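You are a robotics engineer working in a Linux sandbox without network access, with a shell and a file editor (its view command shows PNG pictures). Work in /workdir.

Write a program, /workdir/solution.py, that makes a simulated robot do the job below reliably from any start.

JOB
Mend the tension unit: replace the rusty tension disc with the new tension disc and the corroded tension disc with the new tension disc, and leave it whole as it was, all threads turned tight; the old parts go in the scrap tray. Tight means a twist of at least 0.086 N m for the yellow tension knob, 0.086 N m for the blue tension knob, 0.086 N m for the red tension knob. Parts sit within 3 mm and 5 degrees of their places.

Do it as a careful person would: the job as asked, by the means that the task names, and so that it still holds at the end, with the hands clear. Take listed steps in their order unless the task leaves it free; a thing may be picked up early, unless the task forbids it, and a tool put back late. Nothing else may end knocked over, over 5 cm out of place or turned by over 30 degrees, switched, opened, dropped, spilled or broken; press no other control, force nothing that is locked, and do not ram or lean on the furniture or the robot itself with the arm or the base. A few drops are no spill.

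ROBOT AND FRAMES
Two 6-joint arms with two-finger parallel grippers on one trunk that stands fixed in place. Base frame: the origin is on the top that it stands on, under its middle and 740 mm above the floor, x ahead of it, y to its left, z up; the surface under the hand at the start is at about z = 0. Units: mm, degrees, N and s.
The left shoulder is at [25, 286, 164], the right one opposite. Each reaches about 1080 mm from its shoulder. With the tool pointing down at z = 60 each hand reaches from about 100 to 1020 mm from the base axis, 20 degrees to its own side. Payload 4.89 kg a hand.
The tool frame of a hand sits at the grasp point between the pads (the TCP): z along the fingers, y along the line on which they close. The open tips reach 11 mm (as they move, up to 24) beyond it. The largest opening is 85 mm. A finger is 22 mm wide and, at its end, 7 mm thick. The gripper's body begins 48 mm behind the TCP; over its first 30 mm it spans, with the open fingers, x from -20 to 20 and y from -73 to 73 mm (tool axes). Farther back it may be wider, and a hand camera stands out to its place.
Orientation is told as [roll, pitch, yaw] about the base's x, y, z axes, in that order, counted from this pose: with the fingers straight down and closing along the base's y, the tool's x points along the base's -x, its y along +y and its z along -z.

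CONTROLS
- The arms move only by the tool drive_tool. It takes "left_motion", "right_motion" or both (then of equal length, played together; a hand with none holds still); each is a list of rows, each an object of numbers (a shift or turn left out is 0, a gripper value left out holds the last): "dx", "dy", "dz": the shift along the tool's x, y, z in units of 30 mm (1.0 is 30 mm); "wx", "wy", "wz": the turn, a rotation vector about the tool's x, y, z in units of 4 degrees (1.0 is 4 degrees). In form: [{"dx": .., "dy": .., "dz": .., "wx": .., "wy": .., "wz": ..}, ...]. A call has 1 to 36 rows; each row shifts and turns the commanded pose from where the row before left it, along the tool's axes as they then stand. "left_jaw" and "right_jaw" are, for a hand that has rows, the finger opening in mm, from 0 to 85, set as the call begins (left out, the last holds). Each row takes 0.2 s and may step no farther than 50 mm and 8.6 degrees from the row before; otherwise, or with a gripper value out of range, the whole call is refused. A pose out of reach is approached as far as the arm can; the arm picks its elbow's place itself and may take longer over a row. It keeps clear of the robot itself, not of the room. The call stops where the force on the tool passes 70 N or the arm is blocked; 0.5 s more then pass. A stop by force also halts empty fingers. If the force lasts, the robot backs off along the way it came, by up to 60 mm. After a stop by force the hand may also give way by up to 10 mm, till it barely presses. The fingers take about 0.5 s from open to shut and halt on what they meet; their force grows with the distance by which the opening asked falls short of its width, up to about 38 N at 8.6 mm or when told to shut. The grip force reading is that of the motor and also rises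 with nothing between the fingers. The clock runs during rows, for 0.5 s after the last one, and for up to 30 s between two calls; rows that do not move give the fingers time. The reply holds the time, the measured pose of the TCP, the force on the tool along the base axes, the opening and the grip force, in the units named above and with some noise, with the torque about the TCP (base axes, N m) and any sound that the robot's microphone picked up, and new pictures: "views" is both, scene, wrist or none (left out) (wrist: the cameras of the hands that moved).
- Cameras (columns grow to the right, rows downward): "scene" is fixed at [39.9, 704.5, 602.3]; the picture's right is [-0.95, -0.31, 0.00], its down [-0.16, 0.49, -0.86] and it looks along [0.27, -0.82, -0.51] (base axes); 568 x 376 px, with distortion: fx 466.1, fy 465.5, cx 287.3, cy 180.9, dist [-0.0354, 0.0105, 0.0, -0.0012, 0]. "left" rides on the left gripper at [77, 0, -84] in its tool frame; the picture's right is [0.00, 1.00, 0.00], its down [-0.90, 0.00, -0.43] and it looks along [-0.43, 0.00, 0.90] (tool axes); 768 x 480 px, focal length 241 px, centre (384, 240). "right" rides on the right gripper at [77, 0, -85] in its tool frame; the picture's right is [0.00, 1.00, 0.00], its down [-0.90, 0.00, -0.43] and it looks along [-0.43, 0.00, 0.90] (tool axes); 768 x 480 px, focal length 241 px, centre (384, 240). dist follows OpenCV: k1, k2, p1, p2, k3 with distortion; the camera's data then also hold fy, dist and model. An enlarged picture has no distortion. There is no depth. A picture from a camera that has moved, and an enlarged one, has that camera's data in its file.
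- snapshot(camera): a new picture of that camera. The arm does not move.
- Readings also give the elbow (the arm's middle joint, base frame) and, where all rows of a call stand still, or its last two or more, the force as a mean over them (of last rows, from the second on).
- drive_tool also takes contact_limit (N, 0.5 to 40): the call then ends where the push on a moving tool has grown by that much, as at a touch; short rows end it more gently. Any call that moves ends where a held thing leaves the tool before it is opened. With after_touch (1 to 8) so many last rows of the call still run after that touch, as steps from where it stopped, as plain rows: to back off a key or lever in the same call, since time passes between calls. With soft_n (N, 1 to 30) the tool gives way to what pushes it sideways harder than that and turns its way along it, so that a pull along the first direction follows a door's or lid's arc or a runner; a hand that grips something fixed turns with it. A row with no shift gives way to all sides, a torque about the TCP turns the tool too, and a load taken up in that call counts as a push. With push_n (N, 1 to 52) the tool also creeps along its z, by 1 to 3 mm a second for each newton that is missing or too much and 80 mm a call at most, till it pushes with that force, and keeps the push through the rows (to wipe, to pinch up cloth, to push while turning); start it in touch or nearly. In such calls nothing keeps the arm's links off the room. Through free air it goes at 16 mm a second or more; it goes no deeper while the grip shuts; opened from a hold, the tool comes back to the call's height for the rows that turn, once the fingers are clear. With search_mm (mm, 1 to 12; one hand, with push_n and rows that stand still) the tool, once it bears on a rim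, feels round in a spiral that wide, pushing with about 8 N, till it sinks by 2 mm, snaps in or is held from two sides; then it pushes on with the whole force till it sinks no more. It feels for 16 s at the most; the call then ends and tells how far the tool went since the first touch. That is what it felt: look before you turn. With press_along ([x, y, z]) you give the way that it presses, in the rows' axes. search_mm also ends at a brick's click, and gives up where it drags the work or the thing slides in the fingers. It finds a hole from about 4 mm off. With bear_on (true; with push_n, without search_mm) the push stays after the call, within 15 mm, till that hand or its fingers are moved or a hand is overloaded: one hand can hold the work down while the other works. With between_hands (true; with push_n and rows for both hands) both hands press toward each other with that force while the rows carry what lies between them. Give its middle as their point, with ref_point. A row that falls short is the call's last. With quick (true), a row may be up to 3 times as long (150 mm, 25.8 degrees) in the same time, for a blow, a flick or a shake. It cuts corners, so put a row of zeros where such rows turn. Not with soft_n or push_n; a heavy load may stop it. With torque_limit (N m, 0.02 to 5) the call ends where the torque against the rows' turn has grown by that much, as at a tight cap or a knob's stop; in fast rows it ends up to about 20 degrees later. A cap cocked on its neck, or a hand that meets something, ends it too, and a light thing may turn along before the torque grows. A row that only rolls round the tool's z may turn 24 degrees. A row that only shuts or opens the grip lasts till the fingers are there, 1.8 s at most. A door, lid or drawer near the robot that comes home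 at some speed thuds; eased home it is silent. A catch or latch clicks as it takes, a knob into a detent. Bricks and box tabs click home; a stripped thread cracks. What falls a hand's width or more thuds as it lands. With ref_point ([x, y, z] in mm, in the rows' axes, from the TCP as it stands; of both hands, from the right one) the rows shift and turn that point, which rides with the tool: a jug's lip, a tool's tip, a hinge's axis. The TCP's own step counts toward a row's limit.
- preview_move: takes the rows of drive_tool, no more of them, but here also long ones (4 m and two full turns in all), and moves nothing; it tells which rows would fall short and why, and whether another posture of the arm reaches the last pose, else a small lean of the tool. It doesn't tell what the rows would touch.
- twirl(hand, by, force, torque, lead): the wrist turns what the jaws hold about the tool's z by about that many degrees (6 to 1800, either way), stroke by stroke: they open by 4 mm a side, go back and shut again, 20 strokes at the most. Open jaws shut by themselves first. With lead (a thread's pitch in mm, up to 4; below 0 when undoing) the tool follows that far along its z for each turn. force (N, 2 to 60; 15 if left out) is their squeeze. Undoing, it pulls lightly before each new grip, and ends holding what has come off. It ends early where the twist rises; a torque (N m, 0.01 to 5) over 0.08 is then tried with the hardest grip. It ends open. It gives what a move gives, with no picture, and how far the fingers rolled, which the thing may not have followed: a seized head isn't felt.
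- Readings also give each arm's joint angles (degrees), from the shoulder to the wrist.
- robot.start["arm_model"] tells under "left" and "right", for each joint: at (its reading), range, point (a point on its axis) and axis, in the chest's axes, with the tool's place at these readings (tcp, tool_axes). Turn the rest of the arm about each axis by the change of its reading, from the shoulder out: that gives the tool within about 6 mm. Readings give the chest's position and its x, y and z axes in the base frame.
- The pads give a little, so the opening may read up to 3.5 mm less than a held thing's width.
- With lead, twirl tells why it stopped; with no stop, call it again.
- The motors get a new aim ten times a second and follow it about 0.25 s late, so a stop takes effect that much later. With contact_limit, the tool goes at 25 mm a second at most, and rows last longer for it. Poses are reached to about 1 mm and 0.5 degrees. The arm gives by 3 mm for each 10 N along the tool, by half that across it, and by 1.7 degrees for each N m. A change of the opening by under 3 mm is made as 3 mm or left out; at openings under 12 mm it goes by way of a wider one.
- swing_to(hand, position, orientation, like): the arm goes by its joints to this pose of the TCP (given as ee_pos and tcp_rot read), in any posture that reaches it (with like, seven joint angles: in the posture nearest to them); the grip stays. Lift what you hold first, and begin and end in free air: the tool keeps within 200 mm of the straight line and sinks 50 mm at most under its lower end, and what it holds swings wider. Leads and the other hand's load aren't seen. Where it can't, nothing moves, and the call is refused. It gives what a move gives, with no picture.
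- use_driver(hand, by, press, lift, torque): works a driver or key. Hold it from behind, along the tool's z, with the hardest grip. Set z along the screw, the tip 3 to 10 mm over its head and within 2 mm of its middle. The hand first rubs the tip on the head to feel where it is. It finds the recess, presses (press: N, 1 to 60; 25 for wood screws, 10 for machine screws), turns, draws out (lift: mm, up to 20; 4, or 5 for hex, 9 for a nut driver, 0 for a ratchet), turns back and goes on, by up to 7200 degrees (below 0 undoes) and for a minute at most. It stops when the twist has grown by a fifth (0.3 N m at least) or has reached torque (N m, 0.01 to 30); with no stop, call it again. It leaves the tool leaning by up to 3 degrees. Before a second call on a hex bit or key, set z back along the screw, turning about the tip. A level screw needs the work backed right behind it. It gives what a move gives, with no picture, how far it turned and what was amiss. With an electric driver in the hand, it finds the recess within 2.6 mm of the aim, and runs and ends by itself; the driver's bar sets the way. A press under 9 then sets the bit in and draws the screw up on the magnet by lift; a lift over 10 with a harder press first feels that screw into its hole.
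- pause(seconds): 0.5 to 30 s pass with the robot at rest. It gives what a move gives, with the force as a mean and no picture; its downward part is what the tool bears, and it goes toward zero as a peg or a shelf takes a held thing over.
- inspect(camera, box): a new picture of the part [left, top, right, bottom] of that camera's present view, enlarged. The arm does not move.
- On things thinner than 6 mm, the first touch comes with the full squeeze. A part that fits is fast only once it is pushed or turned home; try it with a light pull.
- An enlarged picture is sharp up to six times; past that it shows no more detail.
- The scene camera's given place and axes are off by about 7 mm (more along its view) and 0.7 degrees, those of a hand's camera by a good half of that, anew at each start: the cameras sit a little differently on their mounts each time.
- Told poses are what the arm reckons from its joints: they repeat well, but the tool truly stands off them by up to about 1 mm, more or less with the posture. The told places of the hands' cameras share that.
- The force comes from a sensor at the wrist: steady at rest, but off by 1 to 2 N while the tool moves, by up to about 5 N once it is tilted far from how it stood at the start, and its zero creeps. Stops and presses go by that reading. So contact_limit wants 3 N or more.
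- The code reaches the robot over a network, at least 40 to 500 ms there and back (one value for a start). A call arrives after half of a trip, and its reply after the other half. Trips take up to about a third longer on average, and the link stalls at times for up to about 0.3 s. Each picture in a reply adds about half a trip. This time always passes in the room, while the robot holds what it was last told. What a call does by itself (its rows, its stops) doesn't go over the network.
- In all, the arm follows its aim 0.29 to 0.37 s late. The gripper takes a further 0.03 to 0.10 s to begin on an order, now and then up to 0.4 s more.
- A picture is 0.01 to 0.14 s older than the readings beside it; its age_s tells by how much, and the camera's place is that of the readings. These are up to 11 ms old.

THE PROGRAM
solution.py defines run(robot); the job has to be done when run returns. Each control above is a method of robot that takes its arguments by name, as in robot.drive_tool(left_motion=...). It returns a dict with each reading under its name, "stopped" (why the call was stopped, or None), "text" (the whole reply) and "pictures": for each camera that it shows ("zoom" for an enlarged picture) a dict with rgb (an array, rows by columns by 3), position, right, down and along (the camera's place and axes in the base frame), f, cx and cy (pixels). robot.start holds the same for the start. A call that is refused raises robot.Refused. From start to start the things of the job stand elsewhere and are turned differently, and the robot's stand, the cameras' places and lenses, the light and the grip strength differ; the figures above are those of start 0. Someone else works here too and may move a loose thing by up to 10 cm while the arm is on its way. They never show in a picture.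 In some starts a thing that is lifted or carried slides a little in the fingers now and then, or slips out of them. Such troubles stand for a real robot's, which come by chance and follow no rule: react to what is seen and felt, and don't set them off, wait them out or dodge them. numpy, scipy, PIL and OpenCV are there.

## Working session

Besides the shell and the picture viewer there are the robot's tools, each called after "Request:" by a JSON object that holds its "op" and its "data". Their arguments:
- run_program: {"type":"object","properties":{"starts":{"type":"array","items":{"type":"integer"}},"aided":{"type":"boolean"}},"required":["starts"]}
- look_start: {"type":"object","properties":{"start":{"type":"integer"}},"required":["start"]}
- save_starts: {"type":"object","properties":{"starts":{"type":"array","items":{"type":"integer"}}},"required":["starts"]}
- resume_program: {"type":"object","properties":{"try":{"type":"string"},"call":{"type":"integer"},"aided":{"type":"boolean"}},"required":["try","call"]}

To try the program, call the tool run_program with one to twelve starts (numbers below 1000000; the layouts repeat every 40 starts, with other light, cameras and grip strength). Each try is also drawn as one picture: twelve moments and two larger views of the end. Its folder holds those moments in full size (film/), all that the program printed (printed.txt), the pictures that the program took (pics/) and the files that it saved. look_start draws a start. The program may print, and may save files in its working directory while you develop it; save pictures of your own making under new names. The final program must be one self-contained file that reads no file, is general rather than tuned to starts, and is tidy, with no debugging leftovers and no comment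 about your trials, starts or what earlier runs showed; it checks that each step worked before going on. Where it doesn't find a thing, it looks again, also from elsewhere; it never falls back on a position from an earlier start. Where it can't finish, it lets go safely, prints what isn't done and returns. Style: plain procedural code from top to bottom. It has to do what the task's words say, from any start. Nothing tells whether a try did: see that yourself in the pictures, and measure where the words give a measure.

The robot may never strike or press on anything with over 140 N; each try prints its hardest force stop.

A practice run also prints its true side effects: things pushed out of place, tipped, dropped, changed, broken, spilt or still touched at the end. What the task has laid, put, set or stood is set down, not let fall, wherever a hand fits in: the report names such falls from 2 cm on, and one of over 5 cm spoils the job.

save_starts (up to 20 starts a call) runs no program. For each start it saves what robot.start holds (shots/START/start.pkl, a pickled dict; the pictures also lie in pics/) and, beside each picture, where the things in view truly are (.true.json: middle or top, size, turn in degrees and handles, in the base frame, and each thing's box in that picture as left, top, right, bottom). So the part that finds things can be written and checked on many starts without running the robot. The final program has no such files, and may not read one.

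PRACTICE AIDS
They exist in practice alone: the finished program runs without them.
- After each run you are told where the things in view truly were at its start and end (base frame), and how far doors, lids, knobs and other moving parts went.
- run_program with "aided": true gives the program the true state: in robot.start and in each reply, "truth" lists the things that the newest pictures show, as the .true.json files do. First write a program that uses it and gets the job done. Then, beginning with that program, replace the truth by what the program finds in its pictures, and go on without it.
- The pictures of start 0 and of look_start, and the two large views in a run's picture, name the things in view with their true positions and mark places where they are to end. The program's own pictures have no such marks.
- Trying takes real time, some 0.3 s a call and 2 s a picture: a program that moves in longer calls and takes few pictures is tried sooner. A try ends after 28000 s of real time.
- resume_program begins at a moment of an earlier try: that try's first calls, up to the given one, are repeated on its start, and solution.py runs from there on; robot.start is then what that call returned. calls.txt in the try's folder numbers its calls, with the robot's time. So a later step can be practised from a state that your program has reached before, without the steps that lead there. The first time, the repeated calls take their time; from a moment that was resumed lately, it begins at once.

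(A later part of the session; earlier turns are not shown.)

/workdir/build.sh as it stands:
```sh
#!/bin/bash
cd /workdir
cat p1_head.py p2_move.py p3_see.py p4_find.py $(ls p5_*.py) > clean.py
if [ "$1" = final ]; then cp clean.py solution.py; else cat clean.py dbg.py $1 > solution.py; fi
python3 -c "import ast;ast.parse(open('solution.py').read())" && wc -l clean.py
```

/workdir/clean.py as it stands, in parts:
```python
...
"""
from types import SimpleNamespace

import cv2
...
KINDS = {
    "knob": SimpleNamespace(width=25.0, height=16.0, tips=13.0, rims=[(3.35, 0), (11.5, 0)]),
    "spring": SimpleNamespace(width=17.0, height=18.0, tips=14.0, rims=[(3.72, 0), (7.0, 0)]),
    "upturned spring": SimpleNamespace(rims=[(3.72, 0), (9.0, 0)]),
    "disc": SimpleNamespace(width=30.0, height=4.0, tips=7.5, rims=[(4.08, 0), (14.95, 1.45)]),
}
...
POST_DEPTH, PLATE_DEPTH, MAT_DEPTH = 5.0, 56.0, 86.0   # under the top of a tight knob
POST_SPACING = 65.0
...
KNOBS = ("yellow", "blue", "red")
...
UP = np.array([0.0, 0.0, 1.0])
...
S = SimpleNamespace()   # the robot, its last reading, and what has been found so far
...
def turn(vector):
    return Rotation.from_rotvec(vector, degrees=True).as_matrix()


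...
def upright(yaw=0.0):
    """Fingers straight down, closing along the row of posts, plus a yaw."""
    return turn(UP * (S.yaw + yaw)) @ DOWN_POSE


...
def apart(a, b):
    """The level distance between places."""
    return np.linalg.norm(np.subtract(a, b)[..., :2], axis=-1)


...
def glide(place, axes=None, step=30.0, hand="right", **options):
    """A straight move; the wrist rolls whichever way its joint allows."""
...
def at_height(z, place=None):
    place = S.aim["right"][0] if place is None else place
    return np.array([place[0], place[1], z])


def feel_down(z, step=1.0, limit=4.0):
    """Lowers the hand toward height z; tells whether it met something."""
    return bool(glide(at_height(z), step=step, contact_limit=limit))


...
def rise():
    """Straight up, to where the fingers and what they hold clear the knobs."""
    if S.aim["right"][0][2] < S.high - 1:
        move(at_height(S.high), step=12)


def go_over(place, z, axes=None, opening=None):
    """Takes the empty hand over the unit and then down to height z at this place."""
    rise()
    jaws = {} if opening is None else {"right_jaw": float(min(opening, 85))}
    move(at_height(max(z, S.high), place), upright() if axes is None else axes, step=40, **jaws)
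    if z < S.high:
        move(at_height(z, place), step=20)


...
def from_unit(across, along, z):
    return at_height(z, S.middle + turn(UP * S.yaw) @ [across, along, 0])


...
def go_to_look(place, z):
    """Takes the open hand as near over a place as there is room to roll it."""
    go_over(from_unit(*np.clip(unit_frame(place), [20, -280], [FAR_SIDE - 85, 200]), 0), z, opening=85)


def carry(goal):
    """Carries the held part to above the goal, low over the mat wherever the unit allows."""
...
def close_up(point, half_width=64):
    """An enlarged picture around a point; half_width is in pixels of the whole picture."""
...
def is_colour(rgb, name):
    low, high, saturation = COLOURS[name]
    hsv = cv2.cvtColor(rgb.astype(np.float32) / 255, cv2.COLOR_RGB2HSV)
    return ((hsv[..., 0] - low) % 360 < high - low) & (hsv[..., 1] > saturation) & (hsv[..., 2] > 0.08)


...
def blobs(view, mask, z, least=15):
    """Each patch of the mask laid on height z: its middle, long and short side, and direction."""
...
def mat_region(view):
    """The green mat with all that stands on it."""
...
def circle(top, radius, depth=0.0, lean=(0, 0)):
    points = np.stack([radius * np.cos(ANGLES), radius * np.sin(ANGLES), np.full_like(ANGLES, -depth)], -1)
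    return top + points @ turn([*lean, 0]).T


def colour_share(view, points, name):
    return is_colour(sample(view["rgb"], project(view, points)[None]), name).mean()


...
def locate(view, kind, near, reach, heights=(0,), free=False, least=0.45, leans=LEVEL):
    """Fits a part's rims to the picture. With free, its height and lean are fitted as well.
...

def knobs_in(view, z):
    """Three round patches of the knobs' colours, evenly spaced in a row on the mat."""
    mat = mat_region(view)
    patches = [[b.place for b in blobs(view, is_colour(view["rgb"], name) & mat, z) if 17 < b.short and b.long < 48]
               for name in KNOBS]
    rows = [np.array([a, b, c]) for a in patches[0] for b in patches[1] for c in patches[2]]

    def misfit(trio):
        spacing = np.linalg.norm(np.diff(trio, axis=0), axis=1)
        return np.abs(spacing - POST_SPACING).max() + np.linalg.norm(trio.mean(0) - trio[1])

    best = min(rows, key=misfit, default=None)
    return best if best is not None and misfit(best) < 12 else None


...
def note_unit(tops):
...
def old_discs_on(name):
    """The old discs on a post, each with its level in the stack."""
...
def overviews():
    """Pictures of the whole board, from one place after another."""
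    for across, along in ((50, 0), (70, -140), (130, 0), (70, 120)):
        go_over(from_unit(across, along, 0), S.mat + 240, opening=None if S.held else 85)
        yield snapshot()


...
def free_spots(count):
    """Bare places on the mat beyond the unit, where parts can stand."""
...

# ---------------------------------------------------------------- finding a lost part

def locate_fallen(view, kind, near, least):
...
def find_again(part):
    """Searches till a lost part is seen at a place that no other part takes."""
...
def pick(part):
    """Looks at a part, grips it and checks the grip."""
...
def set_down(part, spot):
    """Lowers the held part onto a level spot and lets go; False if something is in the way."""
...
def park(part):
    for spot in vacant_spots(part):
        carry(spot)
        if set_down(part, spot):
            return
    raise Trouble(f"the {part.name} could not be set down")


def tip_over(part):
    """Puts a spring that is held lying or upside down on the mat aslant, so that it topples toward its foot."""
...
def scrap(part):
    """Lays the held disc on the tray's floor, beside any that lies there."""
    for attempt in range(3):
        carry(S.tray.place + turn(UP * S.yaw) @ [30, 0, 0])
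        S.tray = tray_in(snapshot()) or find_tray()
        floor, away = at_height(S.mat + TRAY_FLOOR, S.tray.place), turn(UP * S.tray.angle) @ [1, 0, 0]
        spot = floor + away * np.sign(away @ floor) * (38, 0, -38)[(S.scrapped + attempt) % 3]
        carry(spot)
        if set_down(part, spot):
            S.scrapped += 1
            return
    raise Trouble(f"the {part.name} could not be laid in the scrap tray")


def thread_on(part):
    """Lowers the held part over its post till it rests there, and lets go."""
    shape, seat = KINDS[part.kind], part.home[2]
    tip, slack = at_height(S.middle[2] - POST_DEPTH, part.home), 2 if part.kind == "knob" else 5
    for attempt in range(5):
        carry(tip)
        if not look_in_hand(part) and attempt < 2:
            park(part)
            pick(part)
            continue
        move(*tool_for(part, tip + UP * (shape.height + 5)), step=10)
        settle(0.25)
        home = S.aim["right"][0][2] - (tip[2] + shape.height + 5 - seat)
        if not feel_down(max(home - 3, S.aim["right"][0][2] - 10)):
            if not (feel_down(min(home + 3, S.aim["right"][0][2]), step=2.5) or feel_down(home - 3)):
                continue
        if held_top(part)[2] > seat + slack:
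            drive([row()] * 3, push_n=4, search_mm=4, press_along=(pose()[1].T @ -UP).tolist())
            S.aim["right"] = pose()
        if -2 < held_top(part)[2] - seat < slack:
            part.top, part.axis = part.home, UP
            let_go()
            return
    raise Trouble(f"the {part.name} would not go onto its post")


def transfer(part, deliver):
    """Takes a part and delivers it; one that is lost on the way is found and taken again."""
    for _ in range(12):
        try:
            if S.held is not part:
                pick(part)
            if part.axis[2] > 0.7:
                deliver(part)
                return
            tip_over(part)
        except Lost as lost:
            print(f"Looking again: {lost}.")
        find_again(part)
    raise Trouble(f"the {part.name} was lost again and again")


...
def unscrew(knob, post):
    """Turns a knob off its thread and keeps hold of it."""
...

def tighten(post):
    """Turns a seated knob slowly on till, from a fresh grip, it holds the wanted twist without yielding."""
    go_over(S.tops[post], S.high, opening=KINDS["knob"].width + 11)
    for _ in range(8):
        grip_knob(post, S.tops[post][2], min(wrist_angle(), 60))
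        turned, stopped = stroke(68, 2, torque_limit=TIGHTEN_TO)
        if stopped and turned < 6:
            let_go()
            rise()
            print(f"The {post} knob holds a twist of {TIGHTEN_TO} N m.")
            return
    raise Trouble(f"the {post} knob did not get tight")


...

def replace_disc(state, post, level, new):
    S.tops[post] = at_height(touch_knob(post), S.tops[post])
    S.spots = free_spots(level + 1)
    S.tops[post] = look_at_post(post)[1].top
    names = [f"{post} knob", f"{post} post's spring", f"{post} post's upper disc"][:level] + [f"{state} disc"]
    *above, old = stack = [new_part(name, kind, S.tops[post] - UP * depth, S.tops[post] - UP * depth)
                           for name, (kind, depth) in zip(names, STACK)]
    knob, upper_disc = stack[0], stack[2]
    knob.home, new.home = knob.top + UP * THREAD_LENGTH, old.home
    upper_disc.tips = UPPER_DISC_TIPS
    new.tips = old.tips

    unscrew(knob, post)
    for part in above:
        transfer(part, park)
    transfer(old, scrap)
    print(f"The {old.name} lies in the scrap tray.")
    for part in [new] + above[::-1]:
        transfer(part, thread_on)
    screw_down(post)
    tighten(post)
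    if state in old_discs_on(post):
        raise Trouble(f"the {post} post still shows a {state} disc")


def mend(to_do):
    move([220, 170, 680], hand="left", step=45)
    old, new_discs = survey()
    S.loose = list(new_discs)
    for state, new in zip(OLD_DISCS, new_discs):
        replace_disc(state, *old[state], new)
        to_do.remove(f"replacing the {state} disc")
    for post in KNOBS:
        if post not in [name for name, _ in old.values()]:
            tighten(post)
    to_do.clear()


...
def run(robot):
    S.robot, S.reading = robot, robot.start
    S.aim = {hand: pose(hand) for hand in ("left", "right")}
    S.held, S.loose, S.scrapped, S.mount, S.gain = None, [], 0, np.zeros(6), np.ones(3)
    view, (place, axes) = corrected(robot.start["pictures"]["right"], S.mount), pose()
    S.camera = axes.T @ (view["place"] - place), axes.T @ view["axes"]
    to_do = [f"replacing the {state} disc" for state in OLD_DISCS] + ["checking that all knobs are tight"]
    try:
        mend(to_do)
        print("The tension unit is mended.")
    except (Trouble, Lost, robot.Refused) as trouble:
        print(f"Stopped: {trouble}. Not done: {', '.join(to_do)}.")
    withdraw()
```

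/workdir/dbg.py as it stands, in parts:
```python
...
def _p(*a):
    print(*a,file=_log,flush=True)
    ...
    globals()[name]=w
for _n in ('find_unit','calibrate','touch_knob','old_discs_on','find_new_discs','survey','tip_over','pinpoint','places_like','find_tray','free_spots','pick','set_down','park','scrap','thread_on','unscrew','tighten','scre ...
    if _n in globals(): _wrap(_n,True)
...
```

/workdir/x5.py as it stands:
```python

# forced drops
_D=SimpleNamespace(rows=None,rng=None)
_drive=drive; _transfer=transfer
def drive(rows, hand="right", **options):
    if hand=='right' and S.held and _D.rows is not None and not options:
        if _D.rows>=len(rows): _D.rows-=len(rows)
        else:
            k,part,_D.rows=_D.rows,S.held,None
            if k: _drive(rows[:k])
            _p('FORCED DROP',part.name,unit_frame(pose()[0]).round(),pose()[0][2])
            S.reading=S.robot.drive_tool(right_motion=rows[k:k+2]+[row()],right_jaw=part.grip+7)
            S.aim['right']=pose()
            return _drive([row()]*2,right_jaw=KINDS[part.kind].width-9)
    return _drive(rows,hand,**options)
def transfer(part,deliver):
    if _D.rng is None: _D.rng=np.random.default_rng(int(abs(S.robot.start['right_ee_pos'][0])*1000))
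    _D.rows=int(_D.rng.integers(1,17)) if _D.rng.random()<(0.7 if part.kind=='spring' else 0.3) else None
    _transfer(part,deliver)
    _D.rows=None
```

```bash
cd /workdir && mkdir -p old2 && cp p?_*.py old2/ && python3 - <<'E'
def sub(f,a,b):
    s=open(f).read(); assert s.count(a)==1,(f,a,s.count(a)); open(f,'w').write(s.replace(a,b))
sub('p1_head.py','from types import SimpleNamespace\n','from itertools import product\nfrom types import SimpleNamespace\n')
sub('p2_move.py','''    """Takes the empty hand over the unit and then down to height z at this place."""
    rise()
    jaws = {} if opening is None else {"right_jaw": float(min(opening, 85))}''','''    """Takes the hand over the unit and then down to height z at this place; sets the opening if it is empty."""
    rise()
    jaws = {} if opening is None or S.held else {"right_jaw": float(opening)}''')
sub('p4_find.py','opening=None if S.held else 85)','opening=85)')
sub('p4_find.py','''def knobs_in(view, z):
    """Three round patches of the knobs' colours, evenly spaced in a row on the mat."""
    mat = mat_region(view)
    patches = [[b.place for b in blobs(view, is_colour(view["rgb"], name) & mat, z) if 17 < b.short and b.long < 48]
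               for name in KNOBS]
    rows = [np.array([a, b, c]) for a in patches[0] for b in patches[1] for c in patches[2]]

    def misfit(trio):
        spacing = np.linalg.norm(np.diff(trio, axis=0), axis=1)
        return np.abs(spacing - POST_SPACING).max() + np.linalg.norm(trio.mean(0) - trio[1])

    best = min(rows, key=misfit, default=None)
    return best if best is not None and misfit(best) < 12 else None
''','''def knobs_in(view, z, names=KNOBS):
    """Round patches of these knobs' colours on the mat, spaced like their posts."""
    mat = mat_region(view)
    patches = [[b.place for b in blobs(view, is_colour(view["rgb"], name) & mat, z) if 17 < b.short and b.long < 48]
               for name in names]
    along = POST_SPACING * np.array([KNOBS.index(name) for name in names])

    def misfit(places):
        return np.abs(apart(places[:, None], places) - np.abs(along[:, None] - along)).max()

    best = min(map(np.array, product(*patches)), key=misfit, default=None)
    return best if best is not None and misfit(best) < 16 else None
''')
sub('p4_find.py','''# ---------------------------------------------------------------- finding a lost part
''','''# ---------------------------------------------------------------- finding things that have moved

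def shift_unit(before, after):
    """Notes that the unit, with the parts on it, has moved so that these knobs stand at new places."""
    old, new = before[-1] - before[0], after[-1] - after[0]
    turned = turn(UP * np.degrees(np.arctan2(np.cross(old, new)[2], old @ new)))

    def moved(place):
        return at_height(place[2], after.mean(0) + turned @ (place - before.mean(0)))

    note_unit(np.array([moved(top) for top in S.tops.values()]))
    for part in S.stack:
        part.top = moved(part.top) if np.allclose(part.top, part.home) else part.top
        part.home = moved(part.home)


def follow_unit():
    """Checks by the knobs that are screwed on whether the unit has been moved, and follows it."""
    names = [name for name in KNOBS if name != S.open_post]
    before = np.array([S.tops[name] for name in names])
    for places in chain([before], (knobs_in(view, S.middle[2], names) for view in overviews())):
        if places is None:
            continue
        go_over(places.mean(0) + turn(UP * S.yaw) @ [55, 0, 0], S.high, opening=85)
        knobs = [locate(close_up(place), "knob", place, 12) for place in places]
        if all(knobs):
            after = np.array([knob.top for knob in knobs])
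            if apart(before, after).max() > 1.2:
                print("The unit has been moved.")
                shift_unit(before, after)
                S.spots = free_spots(len(S.spots))
            return

''')
sub('p1_head.py','import product','import chain, product')
sub('p5_job.py','''        if set_down(part, spot):
            S.scrapped += 1
            return
''','''        if set_down(part, spot):
            if colour_share(close_up(part.top), circle(part.top, 19, KINDS["disc"].height), "red") > 0.3:
                S.scrapped += 1
                return
            pick(part)
''')
sub('p5_job.py','''    """Lays the held disc on the tray's floor, beside any that lies there."""''','''    """Lays the held disc on the tray's floor, beside any that lies there, and checks that the tray is around it."""''')
sub('p5_job.py','''    shape, seat = KINDS[part.kind], part.home[2]
    tip, slack = at_height(S.middle[2] - POST_DEPTH, part.home), 2 if part.kind == "knob" else 5
    for attempt in range(5):
        carry(tip)
''','''    shape, seat, slack = KINDS[part.kind], part.home[2], 2 if part.kind == "knob" else 5
    for attempt in range(5):
        if attempt:
            follow_unit()
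        tip = at_height(S.middle[2] - POST_DEPTH, part.home)
        carry(tip)
''')
sub('p5_job.py','''            print(f"Looking again: {lost}.")
        find_again(part)''','''            print(f"Looking again: {lost}.")
            follow_unit()
        find_again(part)''')
sub('p5_job.py','''def replace_disc(state, post, level, new):
    S.tops[post] = at_height''','''def replace_disc(state, post, level, new):
    follow_unit()
    S.tops[post] = at_height''')
sub('p5_job.py','''    new.tips = old.tips

    unscrew(knob, post)
''','''    new.tips = old.tips

    S.open_post, S.stack = post, stack + [new]
    unscrew(knob, post)
''')
sub('p5_job.py','''    tighten(post)
    if state in old_discs_on(post):''','''    tighten(post)
    S.open_post, S.stack = None, []
    if state in old_discs_on(post):''')
sub('p5_job.py','''    for post in KNOBS:
        if post not in [name for name, _ in old.values()]:
            tighten(post)''','''    for post in KNOBS:
        if post not in [name for name, _ in old.values()]:
            follow_unit()
            tighten(post)''')
sub('p5_job.py','''    S.held, S.loose, S.scrapped, S.mount, S.gain = None, [], 0, np.zeros(6), np.ones(3)
''','''    S.held, S.open_post, S.stack, S.loose, S.spots, S.scrapped = None, None, [], [], [], 0
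    S.mount, S.gain = np.zeros(6), np.ones(3)
''')
sub('dbg.py',"'stand_up','take_lying',","'follow_unit','shift_unit',")
E
./build.sh; python3 chk.py; cat t_rec.py | head -40; grep -n "opening=" clean.py | cut -c1-140
```

```text
1133 clean.py
undefined set() unused set() long []
import pickle,re,glob,numpy as np,cv2,sys
exec(open('clean.py').read())
def load(d,n,V):
    v=dict(V[n]); v['rgb']=cv2.imread(f'{d}/v{n:04d}.jpg')[...,::-1].copy(); S.gain=v['gain']; S.mount=v['mount']; return developed(v)
if __name__=='__main__':
  for d in sorted(glob.glob('runs/019_*')):
    V=pickle.load(open(d+'/views.pkl','rb'))
    for c in pickle.load(open(d+'/cases.pkl','rb')):
        if not c['hover']: continue
        t=c['truth'][0]; cen=np.array(t['centre']); top=cen+UP*KINDS[c['kind']].height/2
        o=[]
        for n in c['hover']:
            v=load(d,n,V)
            if c['kind']=='spring':
                r=[locate(v,k,top+[2,1,0],10,heights=(-6,-3,0,3,6),free=True) for k in('spring','upturned spring')]
                l=locate_lying(v,cen+[2,1,0],10)
                o.append(' '.join('-' if x is None else '%.2f/%.2f/%+.1f'%(x.score,x.seen,x.top[2]-top[2]) for x in r)+(' L-' if not l else ' L%.2f(%+.1f,%+.1f)a%d t%.0f'%(l.score,*(l.top-cen)[:2],np.degrees(np.arctan2(l.axis[1],l.axis[0])),abs(l.taper))))
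            else:
                x=locate(v,c['kind'],top+[2,1,0],10,heights=(-6,-3,0,3,6),free=True)
                o.append('-' if x is None else '%.2f/%.2f/%+.1f/%d'%(x.score,x.seen,x.top[2]-top[2],np.degrees(np.arccos(x.axis[2]))))
        print(d[14:],c['name'][:14].ljust(14),'t%d z%d'%(t['tilt'],cen[2]),' | '.join(o))
190:def go_over(place, z, axes=None, opening=None):
214:    go_over(from_unit(*np.clip(unit_frame(place), [20, -280], [FAR_SIDE - 85, 200]), 0), z, opening=85)
490:    go_over(top, top[2] + 36, opening=14)
500:    go_over(place, place[2], upright(yaw), opening=85)
546:        go_over(top - turn(UP * S.yaw) @ [back, 0, 0], top[2] + 32, opening=50)
576:        go_over(from_unit(across, along, 0), S.mat + 240, opening=85)
649:        go_over(places.mean(0) + turn(UP * S.yaw) @ [55, 0, 0], S.high, opening=85)
818:        go_over(part.top, S.high, opening=shape.width + 11)
1006:    go_over(knob.top, S.high, opening=shape.width + 11)
1031:            go_over(S.tops[post], S.high, opening=KINDS["knob"].width + 11)
1037:    go_over(S.tops[post], S.high, opening=KINDS["knob"].width + 11)
```

```bash
cd /workdir && cat x5.py > x7.py && cat >> x7.py <<'E'

# unit pushes and a stale tray
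_transfer5=transfer; _tray_in=tray_in; _scrap=scrap
_U=SimpleNamespace(n=0,when=None,stale=False,mode=None)
def tray_in(view):
    t=_tray_in(view)
    if t and _U.stale:
        _U.stale=False; t.place=t.place+[85,0,0]; _p('TEST stale tray')
    return t
def scrap(part):
    _U.stale=_U.mode=='push' and S.scrapped==0 and not getattr(_U,'did',0); _U.did=1
    _scrap(part)
def transfer(part,deliver):
    if _U.mode is None:
        r=_U.rng=np.random.default_rng(int(abs(S.robot.start['right_ee_pos'][1])*1000))
        _U.mode='push' if r.random()<0.35 else 'drop'; _U.when=[int(r.integers(1,8)),int(r.integers(9,16))]; _p('MODE',_U.mode,_U.when)
    if _U.mode=='drop': return _transfer5(part,deliver)
    if _U.n in _U.when and not S.held:
        r=_U.rng; x=r.uniform(-15,15); d=r.uniform(6,35)
        _p('TEST push',round(x),round(d))
        go_over(from_unit(x,128,0),S.high,upright(90),opening=0)
        if not feel_down(S.mat+38,step=4):
            glide(from_unit(x,118-d,S.mat+38),step=3); glide(from_unit(x,126-d,S.mat+38),step=3)
        rise()
    _U.n+=1
    _transfer(part,deliver)
E
./build.sh x7.py
```

```text
1133 clean.py
```

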